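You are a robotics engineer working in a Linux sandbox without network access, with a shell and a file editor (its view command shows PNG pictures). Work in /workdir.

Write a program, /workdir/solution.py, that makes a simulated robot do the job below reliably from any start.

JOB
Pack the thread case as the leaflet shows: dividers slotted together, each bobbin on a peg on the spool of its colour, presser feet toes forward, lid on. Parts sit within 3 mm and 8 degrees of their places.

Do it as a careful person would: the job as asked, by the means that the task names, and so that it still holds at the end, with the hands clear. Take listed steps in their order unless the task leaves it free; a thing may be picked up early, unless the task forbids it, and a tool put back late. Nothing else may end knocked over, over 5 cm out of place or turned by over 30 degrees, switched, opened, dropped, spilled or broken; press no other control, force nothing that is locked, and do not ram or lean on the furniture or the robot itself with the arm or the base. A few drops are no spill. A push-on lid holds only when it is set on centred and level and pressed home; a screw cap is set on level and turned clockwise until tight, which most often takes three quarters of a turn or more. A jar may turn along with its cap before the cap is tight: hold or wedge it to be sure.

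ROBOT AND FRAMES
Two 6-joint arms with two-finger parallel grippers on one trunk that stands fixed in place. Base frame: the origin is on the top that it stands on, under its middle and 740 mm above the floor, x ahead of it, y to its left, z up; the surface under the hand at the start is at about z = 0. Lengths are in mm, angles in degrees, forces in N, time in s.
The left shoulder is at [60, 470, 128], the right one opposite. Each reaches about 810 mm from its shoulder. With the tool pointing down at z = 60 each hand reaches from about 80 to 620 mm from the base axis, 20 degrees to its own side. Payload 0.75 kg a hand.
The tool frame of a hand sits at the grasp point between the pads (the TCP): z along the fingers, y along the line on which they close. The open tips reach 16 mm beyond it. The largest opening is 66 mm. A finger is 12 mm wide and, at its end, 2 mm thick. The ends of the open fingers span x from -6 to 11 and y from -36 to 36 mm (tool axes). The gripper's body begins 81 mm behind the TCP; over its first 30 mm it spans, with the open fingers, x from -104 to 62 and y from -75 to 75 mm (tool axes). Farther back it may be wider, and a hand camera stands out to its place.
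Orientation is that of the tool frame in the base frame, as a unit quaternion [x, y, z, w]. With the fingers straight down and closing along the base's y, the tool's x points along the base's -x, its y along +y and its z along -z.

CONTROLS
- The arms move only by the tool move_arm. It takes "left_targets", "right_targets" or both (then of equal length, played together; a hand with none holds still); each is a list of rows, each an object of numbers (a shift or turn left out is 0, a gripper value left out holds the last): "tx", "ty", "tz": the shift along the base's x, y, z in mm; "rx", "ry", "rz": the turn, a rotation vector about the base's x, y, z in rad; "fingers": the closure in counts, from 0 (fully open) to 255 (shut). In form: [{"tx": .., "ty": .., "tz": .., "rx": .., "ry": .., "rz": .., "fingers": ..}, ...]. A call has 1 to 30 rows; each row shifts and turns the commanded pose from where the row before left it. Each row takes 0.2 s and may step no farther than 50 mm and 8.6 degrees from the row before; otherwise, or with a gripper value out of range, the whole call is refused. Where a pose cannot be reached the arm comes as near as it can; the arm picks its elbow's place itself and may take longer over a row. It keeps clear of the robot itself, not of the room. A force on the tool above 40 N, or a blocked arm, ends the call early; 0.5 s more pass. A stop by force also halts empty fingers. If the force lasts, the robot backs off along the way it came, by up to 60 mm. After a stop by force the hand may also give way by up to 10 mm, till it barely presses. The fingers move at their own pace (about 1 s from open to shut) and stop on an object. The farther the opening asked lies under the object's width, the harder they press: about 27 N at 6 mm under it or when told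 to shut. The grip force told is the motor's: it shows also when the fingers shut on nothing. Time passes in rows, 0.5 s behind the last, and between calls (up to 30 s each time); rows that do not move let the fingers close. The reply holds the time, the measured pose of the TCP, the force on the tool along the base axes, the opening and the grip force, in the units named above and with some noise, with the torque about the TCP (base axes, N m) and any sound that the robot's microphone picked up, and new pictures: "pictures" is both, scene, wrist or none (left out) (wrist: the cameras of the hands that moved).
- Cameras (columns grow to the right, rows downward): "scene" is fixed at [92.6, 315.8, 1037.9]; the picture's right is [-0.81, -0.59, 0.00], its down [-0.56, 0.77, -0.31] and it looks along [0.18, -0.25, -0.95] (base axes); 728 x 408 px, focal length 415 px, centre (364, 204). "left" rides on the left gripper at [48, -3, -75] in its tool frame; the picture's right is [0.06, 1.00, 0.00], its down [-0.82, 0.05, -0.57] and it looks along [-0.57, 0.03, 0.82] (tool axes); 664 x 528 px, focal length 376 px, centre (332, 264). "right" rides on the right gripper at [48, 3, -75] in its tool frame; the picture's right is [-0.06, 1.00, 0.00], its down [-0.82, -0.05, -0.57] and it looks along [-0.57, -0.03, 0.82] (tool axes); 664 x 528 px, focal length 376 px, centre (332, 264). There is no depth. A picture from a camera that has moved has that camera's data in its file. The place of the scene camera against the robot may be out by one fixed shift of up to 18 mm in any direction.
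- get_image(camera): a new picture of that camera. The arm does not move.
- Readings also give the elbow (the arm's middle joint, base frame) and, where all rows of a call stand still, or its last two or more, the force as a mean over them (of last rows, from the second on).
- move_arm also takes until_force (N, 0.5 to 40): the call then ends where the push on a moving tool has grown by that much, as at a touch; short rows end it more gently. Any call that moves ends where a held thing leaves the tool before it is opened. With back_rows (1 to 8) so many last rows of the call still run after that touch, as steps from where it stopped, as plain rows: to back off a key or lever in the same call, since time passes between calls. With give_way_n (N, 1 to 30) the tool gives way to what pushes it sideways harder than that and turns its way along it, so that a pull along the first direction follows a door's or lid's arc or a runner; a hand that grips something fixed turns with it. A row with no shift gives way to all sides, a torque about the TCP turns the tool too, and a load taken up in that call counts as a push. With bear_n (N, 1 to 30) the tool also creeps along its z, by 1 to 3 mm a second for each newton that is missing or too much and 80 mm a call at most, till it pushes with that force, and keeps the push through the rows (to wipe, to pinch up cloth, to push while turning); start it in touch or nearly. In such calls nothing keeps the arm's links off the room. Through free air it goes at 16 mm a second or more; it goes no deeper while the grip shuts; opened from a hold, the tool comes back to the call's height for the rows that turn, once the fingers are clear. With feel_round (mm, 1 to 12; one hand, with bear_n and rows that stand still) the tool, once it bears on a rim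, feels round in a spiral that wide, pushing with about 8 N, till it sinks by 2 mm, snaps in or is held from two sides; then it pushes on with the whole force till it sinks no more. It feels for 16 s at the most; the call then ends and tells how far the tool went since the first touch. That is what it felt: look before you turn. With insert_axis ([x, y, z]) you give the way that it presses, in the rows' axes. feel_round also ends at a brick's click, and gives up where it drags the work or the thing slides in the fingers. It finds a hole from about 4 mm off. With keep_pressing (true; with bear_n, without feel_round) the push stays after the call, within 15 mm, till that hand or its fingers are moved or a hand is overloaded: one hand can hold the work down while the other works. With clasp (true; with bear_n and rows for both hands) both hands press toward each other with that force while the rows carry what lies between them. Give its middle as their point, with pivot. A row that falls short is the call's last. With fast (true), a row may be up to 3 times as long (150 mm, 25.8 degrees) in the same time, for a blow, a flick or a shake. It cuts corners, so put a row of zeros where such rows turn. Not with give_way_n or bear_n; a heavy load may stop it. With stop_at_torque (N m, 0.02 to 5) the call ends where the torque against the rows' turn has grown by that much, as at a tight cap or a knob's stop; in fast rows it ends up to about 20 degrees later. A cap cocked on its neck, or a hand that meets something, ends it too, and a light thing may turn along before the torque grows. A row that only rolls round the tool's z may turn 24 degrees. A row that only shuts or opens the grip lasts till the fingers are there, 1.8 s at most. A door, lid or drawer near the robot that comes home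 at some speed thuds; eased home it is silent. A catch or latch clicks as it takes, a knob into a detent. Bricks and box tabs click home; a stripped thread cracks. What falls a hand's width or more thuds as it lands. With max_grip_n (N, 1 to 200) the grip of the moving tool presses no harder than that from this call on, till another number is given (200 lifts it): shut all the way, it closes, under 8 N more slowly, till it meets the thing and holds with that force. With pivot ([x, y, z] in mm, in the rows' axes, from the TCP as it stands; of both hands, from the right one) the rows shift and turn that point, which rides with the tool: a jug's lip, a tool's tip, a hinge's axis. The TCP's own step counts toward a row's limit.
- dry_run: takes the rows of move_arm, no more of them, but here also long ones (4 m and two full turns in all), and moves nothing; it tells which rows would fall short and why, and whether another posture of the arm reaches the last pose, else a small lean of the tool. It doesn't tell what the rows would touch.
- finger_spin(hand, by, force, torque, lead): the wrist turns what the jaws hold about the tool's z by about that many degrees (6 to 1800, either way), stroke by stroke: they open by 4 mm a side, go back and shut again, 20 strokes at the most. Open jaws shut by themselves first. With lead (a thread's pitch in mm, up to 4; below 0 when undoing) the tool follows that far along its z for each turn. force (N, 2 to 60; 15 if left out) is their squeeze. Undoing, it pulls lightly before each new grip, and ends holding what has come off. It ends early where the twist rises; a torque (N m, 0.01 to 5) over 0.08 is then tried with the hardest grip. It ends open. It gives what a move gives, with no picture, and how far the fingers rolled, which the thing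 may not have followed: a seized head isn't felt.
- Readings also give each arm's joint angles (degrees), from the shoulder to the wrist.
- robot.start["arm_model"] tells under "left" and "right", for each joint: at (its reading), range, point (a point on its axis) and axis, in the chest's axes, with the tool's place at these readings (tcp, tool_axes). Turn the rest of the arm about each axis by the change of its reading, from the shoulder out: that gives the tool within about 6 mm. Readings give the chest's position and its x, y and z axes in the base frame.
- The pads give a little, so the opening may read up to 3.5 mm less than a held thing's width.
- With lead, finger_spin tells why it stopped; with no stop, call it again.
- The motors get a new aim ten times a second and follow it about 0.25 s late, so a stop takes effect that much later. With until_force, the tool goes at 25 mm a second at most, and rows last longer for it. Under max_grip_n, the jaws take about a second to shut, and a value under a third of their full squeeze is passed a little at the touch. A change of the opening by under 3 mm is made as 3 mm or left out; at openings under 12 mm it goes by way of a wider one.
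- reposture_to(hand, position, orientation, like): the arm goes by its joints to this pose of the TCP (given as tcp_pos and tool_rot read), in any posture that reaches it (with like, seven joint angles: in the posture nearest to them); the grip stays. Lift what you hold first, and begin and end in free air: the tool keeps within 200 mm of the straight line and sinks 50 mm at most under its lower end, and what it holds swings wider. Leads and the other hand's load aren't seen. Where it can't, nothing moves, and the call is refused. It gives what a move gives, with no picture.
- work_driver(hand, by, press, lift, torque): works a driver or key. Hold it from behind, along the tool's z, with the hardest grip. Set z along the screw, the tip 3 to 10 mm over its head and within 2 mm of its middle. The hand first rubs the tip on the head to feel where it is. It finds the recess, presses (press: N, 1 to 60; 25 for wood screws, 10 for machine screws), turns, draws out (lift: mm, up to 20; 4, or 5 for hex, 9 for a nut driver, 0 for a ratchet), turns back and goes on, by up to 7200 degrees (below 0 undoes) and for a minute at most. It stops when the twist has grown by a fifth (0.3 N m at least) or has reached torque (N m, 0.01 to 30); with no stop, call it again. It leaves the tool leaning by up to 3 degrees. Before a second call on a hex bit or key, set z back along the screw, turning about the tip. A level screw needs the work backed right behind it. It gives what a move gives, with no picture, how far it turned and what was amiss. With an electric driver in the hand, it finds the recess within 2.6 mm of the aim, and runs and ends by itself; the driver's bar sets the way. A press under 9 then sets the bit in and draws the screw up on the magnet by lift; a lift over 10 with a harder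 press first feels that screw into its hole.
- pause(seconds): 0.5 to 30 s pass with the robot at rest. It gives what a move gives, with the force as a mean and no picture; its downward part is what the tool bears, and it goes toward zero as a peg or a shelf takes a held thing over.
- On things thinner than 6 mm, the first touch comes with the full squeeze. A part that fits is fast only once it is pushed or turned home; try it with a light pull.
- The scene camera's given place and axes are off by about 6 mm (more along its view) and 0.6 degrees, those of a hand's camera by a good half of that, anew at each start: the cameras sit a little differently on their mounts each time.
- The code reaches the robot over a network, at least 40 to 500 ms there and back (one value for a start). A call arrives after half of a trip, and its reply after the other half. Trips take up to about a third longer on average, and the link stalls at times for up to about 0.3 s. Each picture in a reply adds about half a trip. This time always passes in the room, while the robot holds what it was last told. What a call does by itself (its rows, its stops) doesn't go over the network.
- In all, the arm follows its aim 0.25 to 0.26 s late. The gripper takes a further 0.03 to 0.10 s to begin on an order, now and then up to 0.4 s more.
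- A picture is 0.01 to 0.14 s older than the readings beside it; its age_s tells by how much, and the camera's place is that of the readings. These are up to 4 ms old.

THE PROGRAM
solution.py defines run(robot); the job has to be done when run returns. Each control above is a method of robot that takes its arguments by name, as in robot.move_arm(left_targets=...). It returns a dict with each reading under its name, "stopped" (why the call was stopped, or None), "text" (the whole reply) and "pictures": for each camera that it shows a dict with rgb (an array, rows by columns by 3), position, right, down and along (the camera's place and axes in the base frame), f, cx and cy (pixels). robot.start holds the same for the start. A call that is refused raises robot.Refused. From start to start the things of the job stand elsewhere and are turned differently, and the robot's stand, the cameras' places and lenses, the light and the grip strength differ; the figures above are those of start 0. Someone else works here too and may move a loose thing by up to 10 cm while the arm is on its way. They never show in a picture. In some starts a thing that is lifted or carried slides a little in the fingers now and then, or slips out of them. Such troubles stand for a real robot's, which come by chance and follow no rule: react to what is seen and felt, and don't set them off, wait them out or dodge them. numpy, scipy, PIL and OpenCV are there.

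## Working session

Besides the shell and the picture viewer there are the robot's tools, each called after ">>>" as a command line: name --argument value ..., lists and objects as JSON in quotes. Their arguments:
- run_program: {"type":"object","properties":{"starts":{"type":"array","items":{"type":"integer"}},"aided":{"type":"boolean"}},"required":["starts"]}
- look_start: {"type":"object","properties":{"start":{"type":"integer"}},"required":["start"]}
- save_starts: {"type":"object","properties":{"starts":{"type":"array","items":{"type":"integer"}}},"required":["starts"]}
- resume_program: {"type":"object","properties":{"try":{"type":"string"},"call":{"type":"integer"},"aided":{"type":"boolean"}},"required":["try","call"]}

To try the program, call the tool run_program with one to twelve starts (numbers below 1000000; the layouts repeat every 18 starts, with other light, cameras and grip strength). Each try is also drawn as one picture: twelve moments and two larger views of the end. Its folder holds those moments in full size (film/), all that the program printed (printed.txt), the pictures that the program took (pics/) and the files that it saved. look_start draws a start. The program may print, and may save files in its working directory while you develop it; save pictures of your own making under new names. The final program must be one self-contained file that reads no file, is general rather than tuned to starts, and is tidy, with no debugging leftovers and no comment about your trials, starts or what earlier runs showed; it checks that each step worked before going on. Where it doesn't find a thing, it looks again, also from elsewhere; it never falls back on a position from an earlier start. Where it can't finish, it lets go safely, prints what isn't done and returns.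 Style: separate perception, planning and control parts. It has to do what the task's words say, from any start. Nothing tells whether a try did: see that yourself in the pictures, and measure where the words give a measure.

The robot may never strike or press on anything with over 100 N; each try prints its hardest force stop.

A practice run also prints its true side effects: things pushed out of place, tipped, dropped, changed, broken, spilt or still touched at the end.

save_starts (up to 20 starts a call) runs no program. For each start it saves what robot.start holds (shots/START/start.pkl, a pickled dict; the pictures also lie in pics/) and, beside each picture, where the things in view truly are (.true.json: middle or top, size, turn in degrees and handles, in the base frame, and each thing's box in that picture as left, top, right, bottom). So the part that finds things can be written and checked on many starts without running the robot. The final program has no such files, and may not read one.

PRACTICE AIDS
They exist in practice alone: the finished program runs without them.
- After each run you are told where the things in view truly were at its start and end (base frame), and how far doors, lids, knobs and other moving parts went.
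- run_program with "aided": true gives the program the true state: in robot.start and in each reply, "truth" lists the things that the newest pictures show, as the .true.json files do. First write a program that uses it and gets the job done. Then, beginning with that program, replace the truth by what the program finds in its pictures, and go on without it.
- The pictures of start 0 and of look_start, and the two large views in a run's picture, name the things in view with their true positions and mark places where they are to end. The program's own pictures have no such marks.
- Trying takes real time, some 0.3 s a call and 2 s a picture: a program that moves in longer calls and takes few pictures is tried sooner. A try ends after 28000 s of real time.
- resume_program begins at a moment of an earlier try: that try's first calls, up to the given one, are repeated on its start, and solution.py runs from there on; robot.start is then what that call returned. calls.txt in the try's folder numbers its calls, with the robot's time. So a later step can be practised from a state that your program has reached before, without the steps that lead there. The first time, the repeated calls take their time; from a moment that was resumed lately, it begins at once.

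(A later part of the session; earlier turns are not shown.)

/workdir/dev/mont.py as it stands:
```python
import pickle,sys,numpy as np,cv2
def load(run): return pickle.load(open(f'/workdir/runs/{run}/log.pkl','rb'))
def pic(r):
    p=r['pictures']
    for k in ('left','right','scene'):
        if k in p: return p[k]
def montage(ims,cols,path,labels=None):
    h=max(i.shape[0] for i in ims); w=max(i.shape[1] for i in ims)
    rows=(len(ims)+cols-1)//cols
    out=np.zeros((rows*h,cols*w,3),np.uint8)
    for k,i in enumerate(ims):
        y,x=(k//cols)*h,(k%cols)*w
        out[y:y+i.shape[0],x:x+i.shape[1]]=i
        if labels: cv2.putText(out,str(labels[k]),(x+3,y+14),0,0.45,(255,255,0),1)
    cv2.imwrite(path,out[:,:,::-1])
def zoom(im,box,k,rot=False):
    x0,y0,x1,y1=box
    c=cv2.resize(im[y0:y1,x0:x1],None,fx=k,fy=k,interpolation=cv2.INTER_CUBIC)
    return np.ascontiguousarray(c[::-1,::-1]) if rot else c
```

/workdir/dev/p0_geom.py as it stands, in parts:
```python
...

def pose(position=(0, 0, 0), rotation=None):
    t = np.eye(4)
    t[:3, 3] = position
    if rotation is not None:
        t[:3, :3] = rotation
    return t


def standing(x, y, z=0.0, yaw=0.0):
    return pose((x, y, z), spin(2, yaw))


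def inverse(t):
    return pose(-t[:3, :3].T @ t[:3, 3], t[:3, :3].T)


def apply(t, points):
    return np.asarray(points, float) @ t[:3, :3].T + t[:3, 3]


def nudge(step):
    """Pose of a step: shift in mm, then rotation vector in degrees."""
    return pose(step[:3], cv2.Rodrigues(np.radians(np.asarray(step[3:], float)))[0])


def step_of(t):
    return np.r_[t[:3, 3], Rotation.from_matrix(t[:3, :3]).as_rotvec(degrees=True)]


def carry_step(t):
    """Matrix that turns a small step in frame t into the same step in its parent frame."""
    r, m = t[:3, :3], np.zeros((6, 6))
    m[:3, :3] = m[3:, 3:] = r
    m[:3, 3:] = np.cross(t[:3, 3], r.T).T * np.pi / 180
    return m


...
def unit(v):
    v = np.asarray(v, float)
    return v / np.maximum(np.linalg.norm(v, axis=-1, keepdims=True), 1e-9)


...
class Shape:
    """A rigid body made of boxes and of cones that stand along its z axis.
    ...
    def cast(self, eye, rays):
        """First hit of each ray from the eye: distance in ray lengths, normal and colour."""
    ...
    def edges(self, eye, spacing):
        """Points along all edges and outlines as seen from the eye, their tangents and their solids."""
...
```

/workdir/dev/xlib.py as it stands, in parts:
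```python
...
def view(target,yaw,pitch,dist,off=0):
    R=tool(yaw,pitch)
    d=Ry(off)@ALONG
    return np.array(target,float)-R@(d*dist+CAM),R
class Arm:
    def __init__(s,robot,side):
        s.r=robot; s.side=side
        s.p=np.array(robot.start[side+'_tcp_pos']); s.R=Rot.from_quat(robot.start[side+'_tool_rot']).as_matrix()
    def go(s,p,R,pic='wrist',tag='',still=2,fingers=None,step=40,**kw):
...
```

View /workdir/v/a.png

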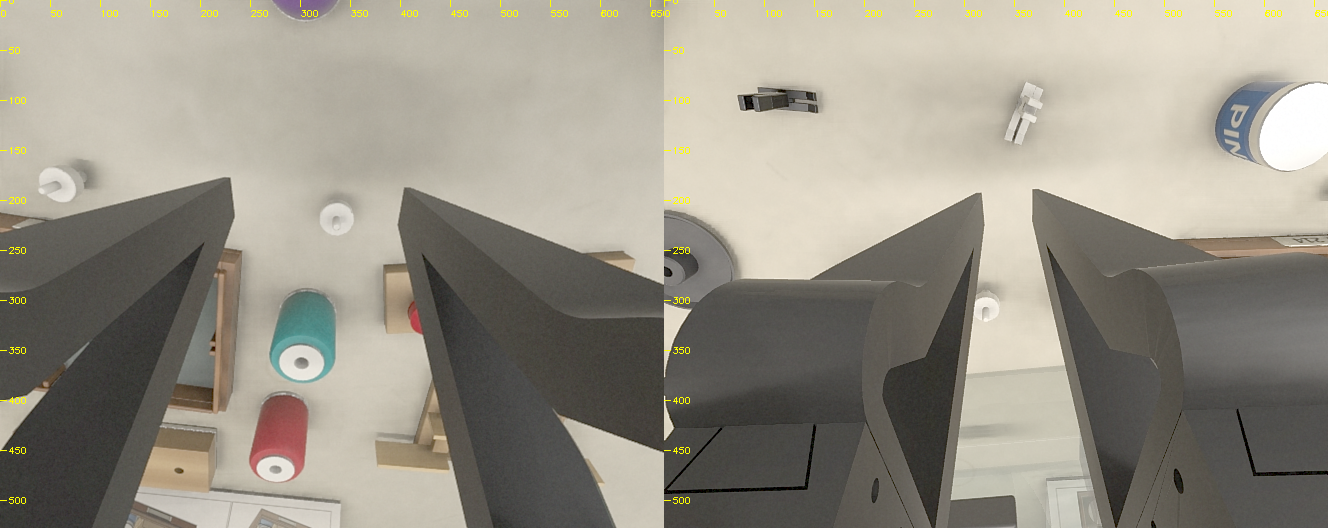

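```bash
cd /workdir/dev; cat > p2_edges.py <<'EOF'


# ============================================================================
# Perception: fitting a shape to the edges in a picture
# ============================================================================

class View:
    """One picture, with the part of it that the robot's own fingers leave free."""

    def __init__(self, picture):
        self.rgb = cv2.GaussianBlur(picture['rgb'].astype(np.float32), (0, 0), 0.6)
        self.f = picture['f']
        self.centre = np.array([picture['cx'], picture['cy']]) - 0.5
        self.told = pose(picture['position'], Rotation.from_matrix(
            np.array([picture['right'], picture['down'], picture['along']]).T).as_matrix())
        self.free = np.zeros(self.rgb.shape[:2], np.uint8)
        self.free[2:-2, 2:-2] = 1

    def project(self, points):
        return points[..., :2] / np.maximum(points[..., 2:], 1e-3) * self.f + self.centre

    def rays(self, pixels):
        flat = (np.asarray(pixels, float) - self.centre) / self.f
        return np.concatenate([flat, np.ones_like(flat[..., :1])], -1)

    def read(self, image, pixels):
        grid = np.asarray(pixels, np.float32).reshape(len(pixels), -1, 2)
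        values = cv2.remap(image, grid, None, cv2.INTER_LINEAR, borderMode=cv2.BORDER_REPLICATE)
        return values.reshape(np.shape(pixels)[:-1] + image.shape[2:])

    def shows(self, points):
        return (self.read(self.free, self.project(points)) > 0) & (points[..., 2] > 20)

    def across(self, points, tangents):
        """Unit vectors in the picture across the edges through these points."""
        way = unit(self.project(points + 0.1 * tangents) - self.project(points))
        return np.c_[-way[:, 1], way[:, 0]]


def cast_all(bodies, rays):
    """Depth, normal and colour of the first body (shape, pose in the camera) that each ray meets."""
    depth, normal = np.full(len(rays), np.inf), np.zeros((len(rays), 3))
    colour = np.tile(np.array(TABLE, float), (len(rays), 1))
    ways = unit(rays)
    for shape, t in bodies:
        near = np.flatnonzero(np.linalg.norm(np.cross(ways, apply(t, shape.middle)), axis=1) < shape.radius)
        if len(near):
            d, n, c = shape.cast(inverse(t)[:3, 3], rays[near] @ t[:3, :3])
            first = d < depth[near]
            depth[near[first]], normal[near[first]], colour[near[first]] = d[first], n[first] @ t[:3, :3].T, c[first]
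    return depth, normal, colour


def shaded(colour, normal, up):
    """Log colour of a surface that is lit from above; a zero normal is the table's."""
    lift = np.where(normal.any(1), normal @ up, 1.0)
    return np.log(colour * (0.66 + 0.34 * lift[:, None]) + 8)


def visible_edges(view, shape, t, others, up, most=320):
    """Points on the shape's visible edges, their tangents and the change of colour across them."""
    spacing = max(3.5 * np.linalg.norm(apply(t, shape.middle)) / view.f, shape.radius / 40)
    points, tangents, _ = shape.edges(inverse(t)[:3, 3], spacing)
    keep = view.shows(apply(t, points))
    if keep.sum() < 3:
        return points[:0], points[:0], points[:0]
    points, tangents = points[keep], tangents[keep]
    seen, bodies = apply(t, points), [(shape, t)] + others
    keep = cast_all(bodies, seen / seen[:, 2:])[0] > seen[:, 2] - 0.15
    points, tangents, seen = points[keep], tangents[keep], seen[keep]
    pixels, across = view.project(seen), view.across(seen, tangents @ t[:3, :3].T)
    (_, n0, c0), (_, n1, c1) = (cast_all(bodies, view.rays(pixels + s * across)) for s in (-1.2, 1.2))
    change = shaded(c1, n1, up) - shaded(c0, n0, up)
    keep = np.flatnonzero((np.linalg.norm(change, axis=1) > 0.1) | (n0.any(1) != n1.any(1)))
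    keep = keep[np.unique(np.round(pixels[keep] / 1.5), axis=0, return_index=True)[1]]
    keep = np.sort(keep)[np.linspace(0, len(keep) - 1, min(most, len(keep))).astype(int)]
    return points[keep], tangents[keep], change[keep]


def edge_candidates(view, pixels, across, change, reach):
    """For each point, where edges cross its normal and how much each looks like the expected one."""
    offsets = np.arange(-reach - 3, reach + 4)
    along = np.c_[across[:, 1], -across[:, 0]]
    lines = pixels[:, None] + offsets[:, None] * across[:, None]
    profile = sum(view.read(view.rgb, lines + s * along[:, None]) for s in (-1.3, 0, 1.3)) / 3
    slope = np.linalg.norm(profile[:, 3:-1] - profile[:, 1:-3], axis=2)
    before, here, after = slope[:, :-2], slope[:, 1:-1], slope[:, 2:]
    where = offsets[3:-3] + 0.5 * (after - before) / np.maximum(2 * here - before - after, 1e-3)
    logs = np.log(np.maximum(profile, 0) + 8)
    step = logs[:, 5:-1] - logs[:, 1:-5]
    light, wanted_light = step.mean(2), change.mean(1)[:, None]
    hue, wanted_hue = step - light[..., None], (change - wanted_light)[:, None]
    misfit = ((light - wanted_light) / (0.15 + 0.5 * np.abs(wanted_light))) ** 2 \
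        + ((hue - wanted_hue) ** 2).sum(2) / (0.07 + 0.45 * np.linalg.norm(wanted_hue, axis=2)) ** 2
    size = (step ** 2).sum(2)
    weight = size / (size + 0.08 ** 2) * (0.12 + 0.88 * np.exp(-misfit / 2))
    weight *= (here >= before) & (here > after) & (view.read(view.free, lines[:, 3:-3]) > 0)
    best = np.argsort(-weight, axis=1)[:, :2 + reach // 5]
    weight = np.take_along_axis(weight, best, 1)
    return np.where(weight > 0, np.take_along_axis(where, best, 1), 1e3), weight


def edge_slopes(view, t, points, across):
    """How far each edge point moves across its edge, in pixels, for a step of the body."""
    seen = apply(t, points)
    pull = np.c_[across, -(across * seen[:, :2]).sum(1) / seen[:, 2]] * view.f / seen[:, 2:] @ t[:3, :3]
    return np.c_[pull, np.cross(points, pull) * np.pi / 180]


def align_edges(slopes, where, weight, mean, cov, spread):
    """The most likely step of the body, from many starts; with its information and its match."""
    stray, worth = 0.1, 0.2
    firm = np.linalg.inv(cov)

    def closeness(steps, width):
        return weight * np.exp(-0.5 * ((where - (steps @ slopes.T)[..., None]) / width) ** 2)

    def merit(steps, width):
        return (np.log1p(closeness(steps, width).max(2) / stray).sum(1) * worth
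                - 0.5 * np.einsum('hi,ij,hj->h', steps - mean, firm, steps - mean))

    steps, widths = np.zeros((1, 6)), [1.5, 1.0, 0.7, 0.7]
    if spread > 1.5:
        wide = max(spread / 3.5, 1.5)
        tries = mean + 1.2 * np.random.default_rng(0).normal(size=(400, 6)) @ np.linalg.cholesky(cov).T
        steps = np.vstack([steps, tries[np.argsort(-merit(tries, wide))[:20]]])
        widths = list(np.geomspace(wide, 0.8, 9))
    for width in widths:
        share = closeness(steps, width)
        share /= share.sum(2, keepdims=True) + stray
        gain = worth / (0.6 * width) ** 2
        information = gain * (slopes.T * share.sum(2)[:, None]) @ slopes
        pull = gain * (share * where).sum(2) @ slopes
        steps = np.linalg.solve(information + firm, (pull + firm @ mean)[..., None])[..., 0]
    best = merit(steps, 0.9).argmax()
    return steps[best], information[best], pull[best], closeness(steps[best:best + 1], 1.0).max(2).mean()


class Fit:
    """A body's pose in the camera, what the picture alone tells about a step from it, and the match."""

    def __init__(self, t, information, pull, match, count):
        self.pose, self.information, self.pull, self.match, self.count = t, information, pull, match, count


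def fit_edges(view, edges_at, guess, cov):
    """Fits a body to the picture. edges_at(pose) gives its visible edges, cov the guess's doubt."""
    t, cov = guess, cov + np.eye(6) * 1e-4
    for attempt in range(4):
        points, tangents, change = edges_at(t)
        if len(points) < 8:
            return None
        seen = apply(t, points)
        across = view.across(seen, tangents @ t[:3, :3].T)
        slopes = edge_slopes(view, t, points, across)
        if attempt == 0:
            spread = np.sqrt(np.percentile(np.einsum('ni,ij,nj->n', slopes, cov, slopes), 80))
        where, weight = edge_candidates(view, view.project(seen), across, change, int(min(3 * spread + 4, 70)))
        step, information, pull, match = align_edges(slopes, where, weight, step_of(inverse(t) @ guess), cov, spread)
        t = t @ nudge(step)
        moved = np.abs(slopes @ step).max()
        if moved < 2.5 and spread < 8:
            break
        spread = min(spread, moved) / 5
    return Fit(t, information, pull - information @ step, match, len(points))
EOF
cat > core.py <<'EOF'
# dev loader: executes the parts in order into this namespace
import glob,os
for _f in sorted(glob.glob('/workdir/dev/p[0-9]_*.py')):
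    exec(compile(open(_f).read(),_f,'exec'))
EOF
cat > p1_parts.py <<'EOF'
TABLE=(165,158,138)
EOF
cat > fing.py <<'EOF'
from core import *
import pickle
from mont import *
from scipy.optimize import least_squares
np.set_printoptions(suppress=True,linewidth=200,precision=2)
def toolpose(r,s): return pose(r[s+'_tcp_pos'],Rotation.from_quat(r[s+'_tool_rot']).as_matrix())
data=[]  # cam id, view, gap
nom={}
for s in range(18):
    st=pickle.load(open(f'../shots/{s}/start.pkl','rb'))
    for side in ('left','right'):
        v=View(st['pictures'][side]); nom.setdefault(side,[]).append(step_of(inverse(toolpose(st,side))@v.told))
        data.append(((s,side),v,st[side+'_finger_gap']))
for side in nom: print(side,np.mean(nom[side],0),np.std(nom[side],0)); nom[side]=nudge(np.mean(nom[side],0)); print(nom[side][:3,:3].T.round(4).tolist())
for s in (0,4):
    for r in load(f'006_start{s}'):
        if r['tag']=='fing':
            side=r['cmd'][0]
            if r[side+'_finger_gap']>3: data.append(((s,side),View(pic(r)),r[side+'_finger_gap']))
def segs(p,gap):
    xa,ya,za,xb,yb,xc,yc,th,xd,yd,zb=p
    out=[]
    for sg in (-1,1):
        A=np.array([xa,sg*(gap/2+ya),za]);B=np.array([xb,sg*(gap/2+yb),zb]);C=np.array([xc,sg*(gap/2+yc),-40]);A2=A+[0,sg*th,0];D=np.array([xd,sg*(gap/2+yd),-20])
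        out+=[(A,B,np.linspace(.12,.88,8),sg),(B,C,np.linspace(.04,1,22),sg),(D,A2,np.linspace(.15 if gap>30 else .45,.96,18),sg),(A2,A,np.array([.5]),sg)]
    P=np.vstack([a+u[:,None]*(b-a) for a,b,u,sg in out]); Tn=np.vstack([np.tile(unit(b-a)*sg,(len(u),1)) for a,b,u,sg in out])
    return P,Tn
p=np.array([6,0,15,-6,0,-12,2,1.5,10,17,15.])
cams={k:np.zeros(6) for k,_,_ in data}
ids=list(cams)
P0=np.diag([3,3,3,.4,.4,.4])**2
for it in range(6):
    obs=[]
    for k,v,gap in data:
        P,Tn=segs(p,gap); ch=np.full((len(P),3),1.3)
        t=inverse(nom[k[1]]@nudge(cams[k]))
        G=carry_step(nom[k[1]])
        if it<2:
            f=fit_edges(v,lambda t:(P,Tn,ch),inverse(nom[k[1]]),G@P0@G.T*(4 if it==0 else 1)); t=f.pose
            if gap>60: cams[k]=step_of(inverse(nom[k[1]])@inverse(t))
        seen=apply(t,P); ac=v.across(seen,Tn@t[:3,:3].T); px=v.project(seen)
        w,wt=edge_candidates(v,px,ac,ch,20 if it<2 else 3)
        ok=wt[:,0]>.3
        obs.append((k,v,gap,ok,px[ok]+w[ok,:1]*ac[ok]))
    def res(x):
        out=[]
        for k,v,gap,ok,px in obs:
            P,Tn=segs(x[:11],gap); i=ids.index(k); t=inverse(nom[k[1]]@nudge(x[11+6*i:17+6*i]))
            seen=apply(t,P[ok]); out.append(((v.project(seen)-px)*v.across(seen,Tn[ok]@t[:3,:3].T)).sum(1))
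        c=x[11:].reshape(-1,6)
        return np.r_[np.concatenate(out),(c/[3,3,3,.35,.35,.35]).ravel()*.4,(x[2]-x[10])*.5,(x[0]+x[3])*3]
    x0=np.r_[p,np.concatenate([cams[k] for k in ids])]
    from scipy.sparse import lil_matrix
    S=lil_matrix((len(res(x0)),len(x0))); S[:,:11]=1; n=0
    for k,v,gap,ok,px in obs: i=ids.index(k); S[n:n+len(px),11+6*i:17+6*i]=1; n+=len(px)
    for i in range(6*len(ids)): S[n+i,11+i]=1
    r=least_squares(res,x0,jac_sparsity=S,loss='soft_l1',f_scale=.5,max_nfev=25,x_scale='jac')
    p=r.x[:11]; cams={k:r.x[11+6*i:17+6*i] for i,k in enumerate(ids)}
    print(it,p,np.median(np.abs(r.fun[:n])),np.mean(np.abs(r.fun[:n])>1),n,flush=True)
c=np.array(list(cams.values())); print(c.mean(0),c.std(0)); print(c[:10])
pickle.dump((p,cams,nom),open('fing.pkl','wb'))
EOF
time python3 fing.py
```

```text
left [ 47.42  -3.83 -73.69 -28.08 -26.45  83.59] [0.17 0.19 0.2  0.07 0.08 0.07]
[[0.0603, 0.9982, 0.0002], [-0.8166, 0.0495, -0.575], [-0.574, 0.0345, 0.8181]]
right [ 47.68   1.62 -73.04 -26.87 -28.52  90.2 ] [0.26 0.19 0.2  0.09 0.08 0.07]
[[-0.0596, 0.9982, -0.0], [-0.8167, -0.0487, -0.575], [-0.574, -0.0342, 0.8182]]
0 [  6.12  -0.06  15.32  -3.87  -0.03 -23.21   5.49   1.55  12.88  17.96  15.17] 0.29146734524745344 0.25777131430648975 5501
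1 [  5.43  -0.03  15.79  -4.32  -0.13 -24.82   5.82   1.42  12.63  17.97  15.53] 0.17839332317495235 0.18590925857617116 5422
2 [  4.97  -0.05  17.49  -4.9   -0.12 -25.73   5.76   1.49  12.41  18.55  17.39] 0.08970500962416605 0.027696793002915453 4802
3 [  4.98  -0.05  17.54  -4.9   -0.13 -25.78   5.77   1.49  12.41  18.56  17.44] 0.08346739584439036 0.02060555088309504 4756
4 [  4.99  -0.06  17.59  -4.91  -0.13 -25.81   5.78   1.49  12.4   18.6   17.49] 0.08230592108934703 0.019764507989907486 4756
5 [  4.99  -0.06  17.6   -4.92  -0.12 -25.81   5.77   1.49  12.4   18.62  17.52] 0.08091705441734989 0.01950503355704698 4768
[ 1.16  2.28  2.4  -0.02  0.09 -0.18] [2.34 1.84 4.57 0.41 0.96 0.56]
[[ 4.47  0.78 12.78 -0.17 -0.06  0.13]
 [-1.57  2.66 -4.13 -0.06 -0.28  0.1 ]
 [-0.9   2.42  8.07  0.14  0.03 -0.25]
 [-0.9   0.85  3.22 -0.03  0.01 -0.14]
 [-0.91  1.74 -5.49 -0.19  0.25  0.03]
 [ 3.83  8.24 -0.17 -0.07 -3.14 -0.75]
 [-1.67  7.02 -0.38  2.09  0.21 -1.78]
 [-1.42  1.85  6.8   0.17  1.64 -1.26]
 [-0.04  1.62 -3.79 -0.09  0.15  0.03]
 [ 1.84  2.61  1.03 -0.13 -0.2  -0.1 ]]
real	0m38.039s
user	0m37.250s
sys	0m0.704s
```

```bash
cd /workdir/dev; sed -i 's/^p=np.array.*/p=np.array([5,0,17.5,-5,0,-25.8,5.8,1.5,12.4,18.6,17.5])/; s/^P0=.*/P0=np.diag([3,3,6,.3,.3,.3])**2/; s/(4 if it==0 else 1)/1/; s/c\/\[3,3,3,.35,.35,.35\]/c\/[2.5,2.5,5.5,.25,.25,.25]/; s/20 if it<2 else 3/3/' fing.py; sed -i 's/print(c\[:10\])/print(c)/' fing.py; time python3 fing.py | tail -44
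```

```text
[[-0.0596, 0.9982, -0.0], [-0.8167, -0.0487, -0.575], [-0.574, -0.0342, 0.8182]]
0 [  4.97  -0.05  19.12  -4.91  -0.12 -26.4    5.93   1.53  12.78  19.02  18.96] 0.07376960754277179 0.011228813559322034 4720
1 [  4.96  -0.05  19.12  -4.9   -0.13 -26.39   5.93   1.54  12.78  18.99  18.91] 0.07349800783728895 0.013835674755214985 4698
2 [  4.96  -0.04  19.5   -4.9   -0.13 -26.54   5.97   1.54  12.86  19.13  19.31] 0.07120936812208545 0.01090146750524109 4770
3 [  4.96  -0.04  19.52  -4.9   -0.13 -26.55   5.98   1.53  12.86  19.14  19.34] 0.07098498226883954 0.010696308724832215 4768
4 [  4.96  -0.04  19.53  -4.9   -0.13 -26.56   5.98   1.53  12.86  19.15  19.36] 0.07185322601993863 0.01028763384421583 4763
5 [  4.96  -0.04  19.54  -4.9   -0.13 -26.56   5.98   1.52  12.87  19.14  19.37] 0.07168024519772748 0.011323128538477669 4769
[ 1.48  1.15  4.1  -0.04 -0.03  0.01] [2.17 1.55 4.34 0.21 0.29 0.19]
[[ 4.47 -0.25 14.34 -0.14 -0.06  0.13]
 [-1.56  1.65 -2.59 -0.03 -0.28  0.1 ]
 [-0.9   1.38  9.64  0.17  0.03 -0.25]
 [-0.89 -0.21  4.79 -0.01  0.   -0.15]
 [-0.93  0.72 -3.95 -0.15  0.26  0.02]
 [-0.47  5.36  5.28 -0.38 -0.31  0.19]
 [-0.38  1.19  4.78  0.21  0.15 -0.31]
 [ 2.31  2.34  6.91  0.34 -0.23 -0.01]
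 [-0.01  0.62 -2.24 -0.05  0.13  0.03]
 [ 1.83  1.58  2.58 -0.1  -0.2  -0.1 ]
 [ 1.39  2.38  4.08 -0.41  0.14 -0.12]
 [ 3.65  2.27  3.63  0.12  0.03  0.13]
 [ 1.48  2.73  3.83  0.14  0.28  0.05]
 [ 2.51  2.69 -2.01  0.07 -0.21 -0.03]
 [ 3.75  0.53  9.16 -0.07  0.28 -0.39]
 [ 3.93  0.88 10.82  0.08 -0.37  0.26]
 [ 3.82 -1.05 -0.03 -0.13  0.36  0.11]
 [ 3.34  1.09  0.87  0.01 -0.33 -0.2 ]
 [ 0.57  3.3   6.29 -0.23 -0.59  0.31]
 [ 2.47  3.88 -0.14  0.19 -0.09  0.25]
 [-2.31  2.68  6.72  0.15  0.52  0.02]
 [ 3.33 -2.17  6.55  0.01 -0.21  0.05]
 [ 1.32  0.54  3.73 -0.18  0.32 -0.2 ]
 [ 4.16  0.59  9.17 -0.14 -0.04 -0.07]
 [-0.84  2.53 10.87  0.23  0.16 -0.17]
 [ 6.77  0.43  6.25  0.3  -0.25  0.31]
 [-2.46 -0.67  7.97 -0.25  0.35 -0.  ]
 [ 4.14  0.81  5.2  -0.11 -0.01 -0.45]
 [-0.76 -0.13  5.81 -0.1   0.12 -0.22]
 [ 1.46 -0.18  2.78  0.21 -0.68  0.23]
 [ 1.91 -0.8  -0.8   0.18  0.12 -0.01]
 [ 0.32  0.69  1.21  0.03 -0.67  0.21]
 [ 0.27 -0.15  4.32 -0.15  0.33  0.1 ]
 [ 3.63  3.61  5.28 -0.44 -0.18  0.24]
 [ 2.02 -0.57 -3.55 -0.21  0.15  0.23]
 [-0.09  1.18 -0.1  -0.51 -0.07 -0.09]]
real	0m39.438s
user	0m39.069s
sys	0m0.321s
```

```bash
cd /workdir/dev
cat > p1_parts.py <<'EOF'


# ============================================================================
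# The parts of the kit (mm; each frame has its origin under the part's middle)
# ============================================================================

TABLE = (165, 158, 138)
WALNUT, FELT, PLATE = (78, 50, 32), (52, 60, 54), (190, 185, 165)


def case_shape(hx=107.5, hy=68.5, ledge=22, lx=103.5, ly=65, top=30, ix=99.5, iy=61, floor=5, rib_top=27, rib_out=4,
               gap=2.5, rib=3.5, bay=33, py=0, pl=35, p0=4, p1=18):
    boxes = [((-ix, ix), (-iy, iy), (0, floor), FELT), ((-pl, pl), (-hy - 0.5, -hy), (p0, p1), PLATE)]
    for s in (-1, 1):
        for x, y, z in ((hx, hy, (0, ledge)), (lx, ly, (ledge, top))):
            boxes += [((-x, x), (s * iy, s * y), z, WALNUT), ((s * ix, s * x), (-iy, iy), z, WALNUT)]
        for side in (-1, 1):
            span = np.array([side * gap, side * (gap + rib)])
            boxes.append(((s * ix, s * (ix - rib_out)), span + py, (floor, rib_top), WALNUT))
            boxes += [(span + x, (s * iy, s * (iy - rib_out)), (floor, rib_top), WALNUT) for x in (-bay, bay)]
    return Shape(boxes)
EOF
cat > p3_hand.py <<'EOF'


def finger_outline(gap, side):
    """Corners of one finger's outline in the tool frame: outer edge, tip, inner edge."""
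    corners = np.array([(12.87, 19.14, -23.45), (4.93, 1.5, 16), (4.93, 0, 16), (-4.93, 0, 16), (-26.6, 6, -43.45)])
    return (corners + (0, gap / 2, 0)) * (1, side, 1)


def hide_fingers(view, mount, gap):
    """Takes the fingers out of the view's free part."""
    hidden = np.zeros_like(view.free)
    for side in (-1, 1):
        c = view.project(apply(inverse(mount), finger_outline(gap, side)))
        outer, inner = c[1] + unit(c[0] - c[1]) * 900, c[3] + unit(c[4] - c[3]) * 900
        outline = [c[1], c[2], c[3], inner, (outer[0], inner[1]), outer]
        cv2.fillPoly(hidden, [np.round(outline).astype(np.int32)], 1)
        if gap < 36:
            base = view.project(apply(inverse(mount), [(30, side * (gap / 2 + 9), -48), (30, side * 99, -48)]))
            cv2.fillPoly(hidden, [np.round([base[0], base[1], (base[1, 0], 999), (base[0, 0], 999)]).astype(np.int32)], 1)
    view.free[cv2.dilate(hidden, np.ones((7, 7), np.uint8)) > 0] = 0


def finger_edges(gap):
    """Points on the fingers' outline, their tangents and the change of colour across them."""
    points, tangents = [], []
    for side in (-1, 1):
        c = finger_outline(gap, side)
        for a, b, shares in ((c[0], c[1], (0.3, 0.96, 24)), (c[2], c[3], (0.12, 0.88, 12)), (c[3], c[4], (0.04, 0.8, 24))):
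            points += list(a + np.linspace(*shares)[:, None] * (b - a))
            tangents += [unit(b - a) * side] * shares[2]
    return np.array(points), np.array(tangents), np.full((len(points), 3), 1.3)
EOF
cat > dimfit.py <<'EOF'
from core import *
import pickle, inspect, time
from mont import *
np.set_printoptions(suppress=True,linewidth=200,precision=2)
_p,_cams,_nom=pickle.load(open('/workdir/dev/fing.pkl','rb'))
def mount(start,side): return pose((0,0,-3.45))@_nom[side]@nudge(_cams[(start%18,side)])
def toolpose(r,s): return pose(r[s+'_tcp_pos'],Rotation.from_quat(r[s+'_tool_rot']).as_matrix())
def getview(r,start):
    side=[k for k in r['pictures'] if k!='scene'][0] if 'cmd' not in r else r['cmd'][0]
    v=View(r['pictures'][side]); m=mount(start,side); hide_fingers(v,m,r[side+'_finger_gap'])
    v.cam=toolpose(r,side)@m; v.side=side; v.mount=m; v.q=np.delete(r[side+'_joint angles'],2); v.tool=toolpose(r,side)
    return v
def loose_cov(v,t,mm=5,deg=2.5):
    G=carry_step(inverse(t)@inverse(v.mount)@pose((0,0,-150)))
    return G@np.diag([mm]*3+[deg]*3)**2@G.T
def draw(v,shape,t,others=(),k=1,box=None,gamma=.7,up=None):
    im=(255*(np.clip(v.rgb,0,255)/255)**gamma).astype(np.uint8)
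    P,_,_=visible_edges(v,shape,t,list(others),t[:3,2] if up is None else up,most=900); px=v.project(apply(t,P))
    if box=='auto':
        c=v.project(apply(t,shape.middle)); h=int(shape.radius/apply(t,shape.middle)[2]*v.f*1.1); k=k/(2*h); box=(c[0]-h,c[1]-h,c[0]+h,c[1]+h)
    if box is None: box=(0,0,im.shape[1],im.shape[0])
    M=np.array([[k,0,-box[0]*k],[0,k,-box[1]*k]],float)
    im=cv2.warpAffine(im,M,(int(round((box[2]-box[0])*k)),int(round((box[3]-box[1])*k))),flags=cv2.INTER_CUBIC)
    for p in (px-box[:2])*k: cv2.circle(im,(int(p[0]*16),int(p[1]*16)),10,(0,255,255),-1,cv2.LINE_AA,4)
    return np.ascontiguousarray(im[::-1,::-1])
def remap_points(s0,s1,P):
    # move edge points of s0 along with their solids to s1
    out=P.copy(); best=np.full(len(P),1e9)
    for f0,h0,f1,h1 in zip(s0.frames,s0.halves,s1.frames,s1.halves):
        l=apply(inverse(f0),P); d=np.abs(l)-h0; e=np.sort(np.abs(d),1)[:,1]+np.maximum(d.max(1),0)
        m=e<best-1e-6; out[m]=apply(f1,l[m]/h0*h1); best[m]=e[m]
    for c0,c1 in zip(s0.cones,s1.cones):
        u=(P[:,2]-c0[0])/(c0[1]-c0[0]); r=np.hypot(P[:,0],P[:,1]); e=np.abs(r-(c0[2]+u*(c0[3]-c0[2])))+np.maximum(np.abs(u-.5)-.5,0)*(c0[1]-c0[0])
        m=e<best-1e-6; k=(c1[2]+u*(c1[3]-c1[2]))/np.maximum(r,1e-6); out[m]=np.c_[P[:,0]*k,P[:,1]*k,c1[0]+u*(c1[1]-c1[0])][m]; best[m]=e[m]
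    return out
def dimfit(builder,items,free,rounds=6,sig=1.5,dims=None,covs=None):
    d={k:float(v.default) for k,v in inspect.signature(builder).parameters.items() if isinstance(v.default,(int,float))}
    if dims: d.update(dims)
    d0=dict(d); n=len(free)
    for it in range(rounds):
        s0=builder(**d); alts=[builder(**{**d,k:d[k]+.01}) for k in free]
        H=np.eye(n)/sig**2; b=np.array([d0[k]-d[k] for k in free])/sig**2; back=[]; ms=[]
        for it_ in items:
            v,t=it_[:2]
            P,Tn,ch=visible_edges(v,s0,t,[],t[:3,2],most=700); seen=apply(t,P); ac=v.across(seen,Tn@t[:3,:3].T)
            J=edge_slopes(v,t,P,ac); D=np.stack([(J[:,:3]*(remap_points(s0,a,P)-P)/.01).sum(1) for a in alts],1)
            wh,wt=edge_candidates(v,v.project(seen),ac,ch,6); width=max(.7,2.5*.7**it)
            sh=wt*np.exp(-.5*(wh/width)**2); ms.append((wt*np.exp(-.5*wh**2)).max(1).mean()); sh/=sh.sum(1,keepdims=True)+.1
            c=sh.sum(1); y=(sh*wh).sum(1)
            A=(J.T*c)@J+np.eye(6)*1e-2; B=(J.T*c)@D; g=J.T@y
            if len(it_)>2: Pi=np.linalg.inv(it_[3]); A=A+Pi; g=g+Pi@step_of(inverse(t)@it_[2])
            Ai=np.linalg.inv(A); H+=(D.T*c)@D-B.T@Ai@B; b+=D.T@y-B.T@Ai@g; back.append((Ai,B,g))
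        x=np.linalg.solve(H,b)
        for k,dx in zip(free,x): d[k]+=dx
        for it_,(Ai,B,g) in zip(items,back): it_[1]=it_[1]@nudge(Ai@(g-B@x))
    print('match',np.round(np.mean(ms),3),{k:round(float(d[k]),2) for k in free},'sd',np.sqrt(np.diag(np.linalg.inv(H))))
    return d
EOF
cat > t1.py <<'EOF'
from dimfit import *
shape=case_shape(); items=[]
for start,run in ((0,'006_start0'),(4,'006_start4')):
    L=load(run); T=[t for t in L[1]['truth'] if t['name']=='thread case'][0]; W=standing(*T['centre'][:2],0,T['yaw'])
    for r in L:
        if r['tag']!='cal': continue
        v=getview(r,start); v.start=start; v.W=W; g=inverse(v.cam)@W; t0=time.time()
        f=fit_edges(v,lambda t:visible_edges(v,shape,t,[],t[:3,2]),g,loose_cov(v,g))
        items.append([v,f.pose]); v.match=f.match
        if len(items)%8==0: print(start,v.side,round(f.match,2),f.count,step_of(inverse(v.tool)@W@inverse(f.pose)@inverse(v.mount)),round(time.time()-t0,2))
print(np.sort([i[0].match for i in items]))
pickle.dump(items,open('/tmp/items.pkl','wb'))
montage([draw(v,shape,t,k=.66) for v,t in items[3::26]],3,'../v/a.png')
EOF
python3 t1.py
```

```text
0 left 0.28 320 [ 1.93 -3.27 -3.13  1.91  0.53 -3.63] 0.14
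0 left 0.32 320 [ 0.76  0.62 -6.15  2.3  -0.85 -3.25] 0.13
0 left 0.3 320 [ 1.2  -2.05 -4.25 -1.12 -2.6  -3.93] 0.13
0 left 0.33 320 [-0.37 -0.57 -7.44 -2.14 -0.52 -4.05] 0.12
0 right 0.28 320 [11.07 11.33 -5.43 -2.43  0.01 -0.91] 0.15
0 right 0.26 320 [ 5.48 10.44 -1.89 -1.87 -2.94 -1.02] 0.11
0 right 0.34 320 [-3.5   1.91 -2.26  0.17 -2.09 -0.58] 0.15
0 right 0.31 320 [-3.46  1.77  1.08  1.53 -2.34 -0.53] 0.12
0 right 0.26 320 [-3.38 -6.57 -4.21  1.99  1.21 -0.56] 0.11
4 left 0.26 320 [ 4.09 11.5  -3.81 -2.39  0.95  1.79] 0.14
4 left 0.31 320 [11.48  9.41 -4.85 -0.47  2.77  0.99] 0.15
4 left 0.32 320 [14.82  5.56 -3.1   0.84  4.39  0.24] 0.15
4 left 0.3 320 [11.3  -8.05 -1.84  3.3  -0.25  0.51] 0.14
4 right 0.37 320 [ 0.19 -0.59 -6.51  1.63 -0.4  -2.14] 0.13
4 right 0.32 320 [-1.29 -7.48 -0.99  1.67  0.07 -1.45] 0.14
4 right 0.3 320 [10.74 -3.47 -3.12  0.41  1.17 -2.24] 0.14
4 right 0.29 320 [10.31 -3.   -2.77  0.54  1.   -1.55] 0.15
4 right 0.33 320 [ 6.69  1.77 -1.34 -1.9   1.62 -1.79] 0.16
[0.21 0.21 0.21 0.21 0.22 0.22 0.22 0.23 0.23 0.23 0.23 0.23 0.23 0.24 0.25 0.25 0.25 0.25 0.25 0.25 0.25 0.25 0.25 0.25 0.26 0.26 0.26 0.26 0.26 0.26 0.26 0.26 0.26 0.26 0.26 0.26 0.26 0.27 0.27
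 0.27 0.27 0.27 0.27 0.27 0.27 0.27 0.27 0.27 0.27 0.28 0.28 0.28 0.28 0.28 0.28 0.28 0.28 0.28 0.28 0.28 0.28 0.28 0.28 0.28 0.28 0.28 0.29 0.29 0.29 0.29 0.29 0.29 0.29 0.29 0.29 0.29 0.29 0.29
 0.29 0.29 0.29 0.29 0.3  0.3  0.3  0.3  0.3  0.3  0.3  0.3  0.3  0.3  0.3  0.3  0.3  0.3  0.3  0.31 0.31 0.31 0.31 0.31 0.32 0.32 0.32 0.32 0.32 0.32 0.32 0.32 0.32 0.32 0.32 0.32 0.32 0.32 0.33
 0.33 0.33 0.33 0.33 0.33 0.33 0.33 0.33 0.33 0.33 0.34 0.34 0.34 0.34 0.34 0.34 0.34 0.34 0.35 0.36 0.37 0.37 0.37 0.37 0.38 0.4  0.42]
```

View /workdir/v/a.png

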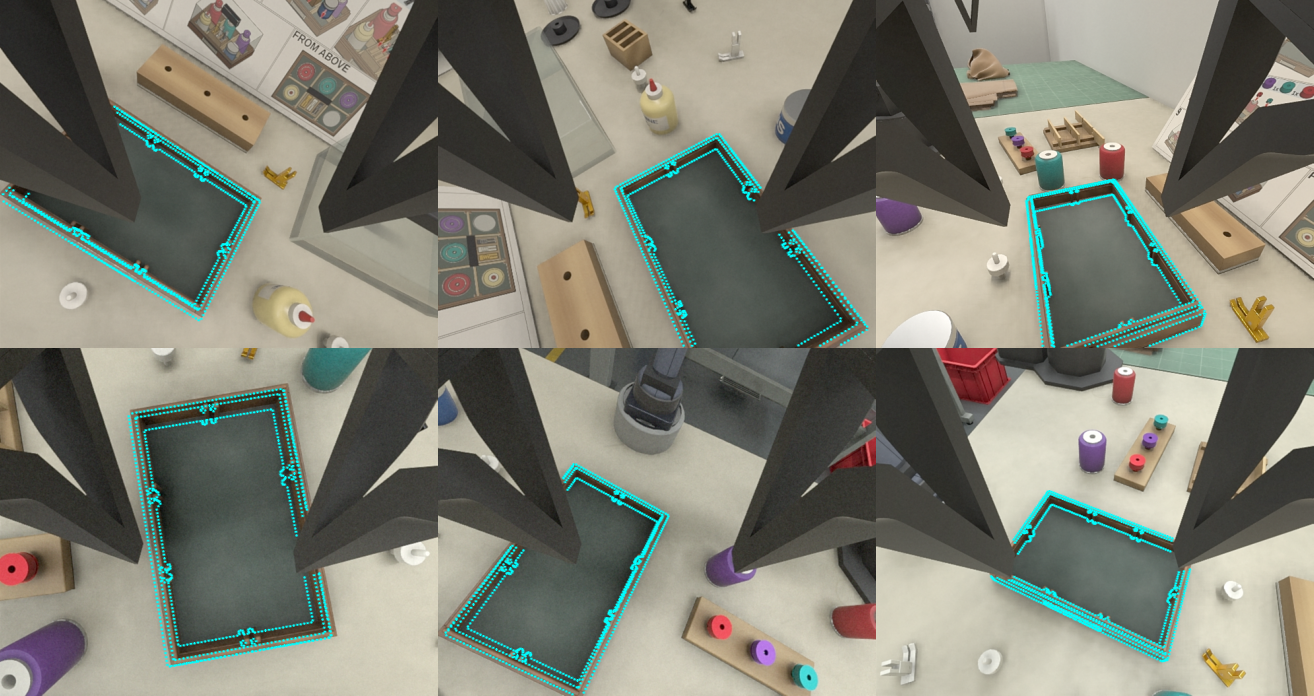

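```bash
cd /workdir/dev; cat > t2.py <<'EOF'
from dimfit import *
items=pickle.load(open('/tmp/items.pkl','rb'))[::2]
L=load('004_start0'); W=items[0][0].W
for i in (5,6,7,10,20):
    v=getview(L[i],0); v.W=W; items.append([v,inverse(v.cam)@W])
free='hy ledge lx ly top ix iy floor rib_top rib_out gap rib bay py pl p0 p1'.split()
d=None
for rep in range(3):
    shape=case_shape(**(d or {}))
    for it in items:
        v=it[0]; g=inverse(v.cam)@v.W
        it[1]=fit_edges(v,lambda t:visible_edges(v,shape,t,[],t[:3,2]),g,loose_cov(v,g)).pose
    d=dimfit(case_shape,items,free,rounds=6,dims=d)
shape=case_shape(**d)
pickle.dump((d,items),open('/tmp/items2.pkl','wb'))
montage([draw(v,shape,t,k=1) for v,t in (items[-5],items[-4],items[-3],items[-2])],2,'../v/a.png')
EOF
time python3 t2.py
```

```text
match 0.305 {'hy': 68.64, 'ledge': 22.03, 'lx': 103.92, 'ly': 65.22, 'top': 29.99, 'ix': 99.29, 'iy': 60.76, 'floor': 7.16, 'rib_top': 27.98, 'rib_out': 4.68, 'gap': 2.78, 'rib': 3.22, 'bay': 33.33, 'py': 0.03, 'pl': 35.93, 'p0': 3.81, 'p1': 19.74} sd [0.02 0.05 0.02 0.02 0.05 0.02 0.02 0.06 0.07 0.02 0.03 0.04 0.02 0.03 0.08 0.09 0.07]
match 0.315 {'hy': 68.68, 'ledge': 21.96, 'lx': 104.42, 'ly': 65.63, 'top': 29.36, 'ix': 99.2, 'iy': 60.67, 'floor': 7.87, 'rib_top': 28.76, 'rib_out': 4.95, 'gap': 2.9, 'rib': 3.08, 'bay': 33.8, 'py': -0.01, 'pl': 35.95, 'p0': 3.74, 'p1': 19.84} sd [0.02 0.05 0.02 0.02 0.05 0.02 0.02 0.06 0.07 0.02 0.02 0.03 0.02 0.03 0.07 0.09 0.07]
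match 0.326 {'hy': 68.73, 'ledge': 22.07, 'lx': 104.87, 'ly': 66.27, 'top': 28.77, 'ix': 99.0, 'iy': 60.52, 'floor': 8.7, 'rib_top': 29.13, 'rib_out': 4.77, 'gap': 2.91, 'rib': 3.05, 'bay': 34.02, 'py': -0.07, 'pl': 35.94, 'p0': 3.95, 'p1': 19.82} sd [0.02 0.05 0.02 0.02 0.05 0.02 0.02 0.06 0.07 0.02 0.02 0.03 0.02 0.03 0.07 0.09 0.07]
real	1m55.689s
user	2m21.405s
sys	0m1.692s
```

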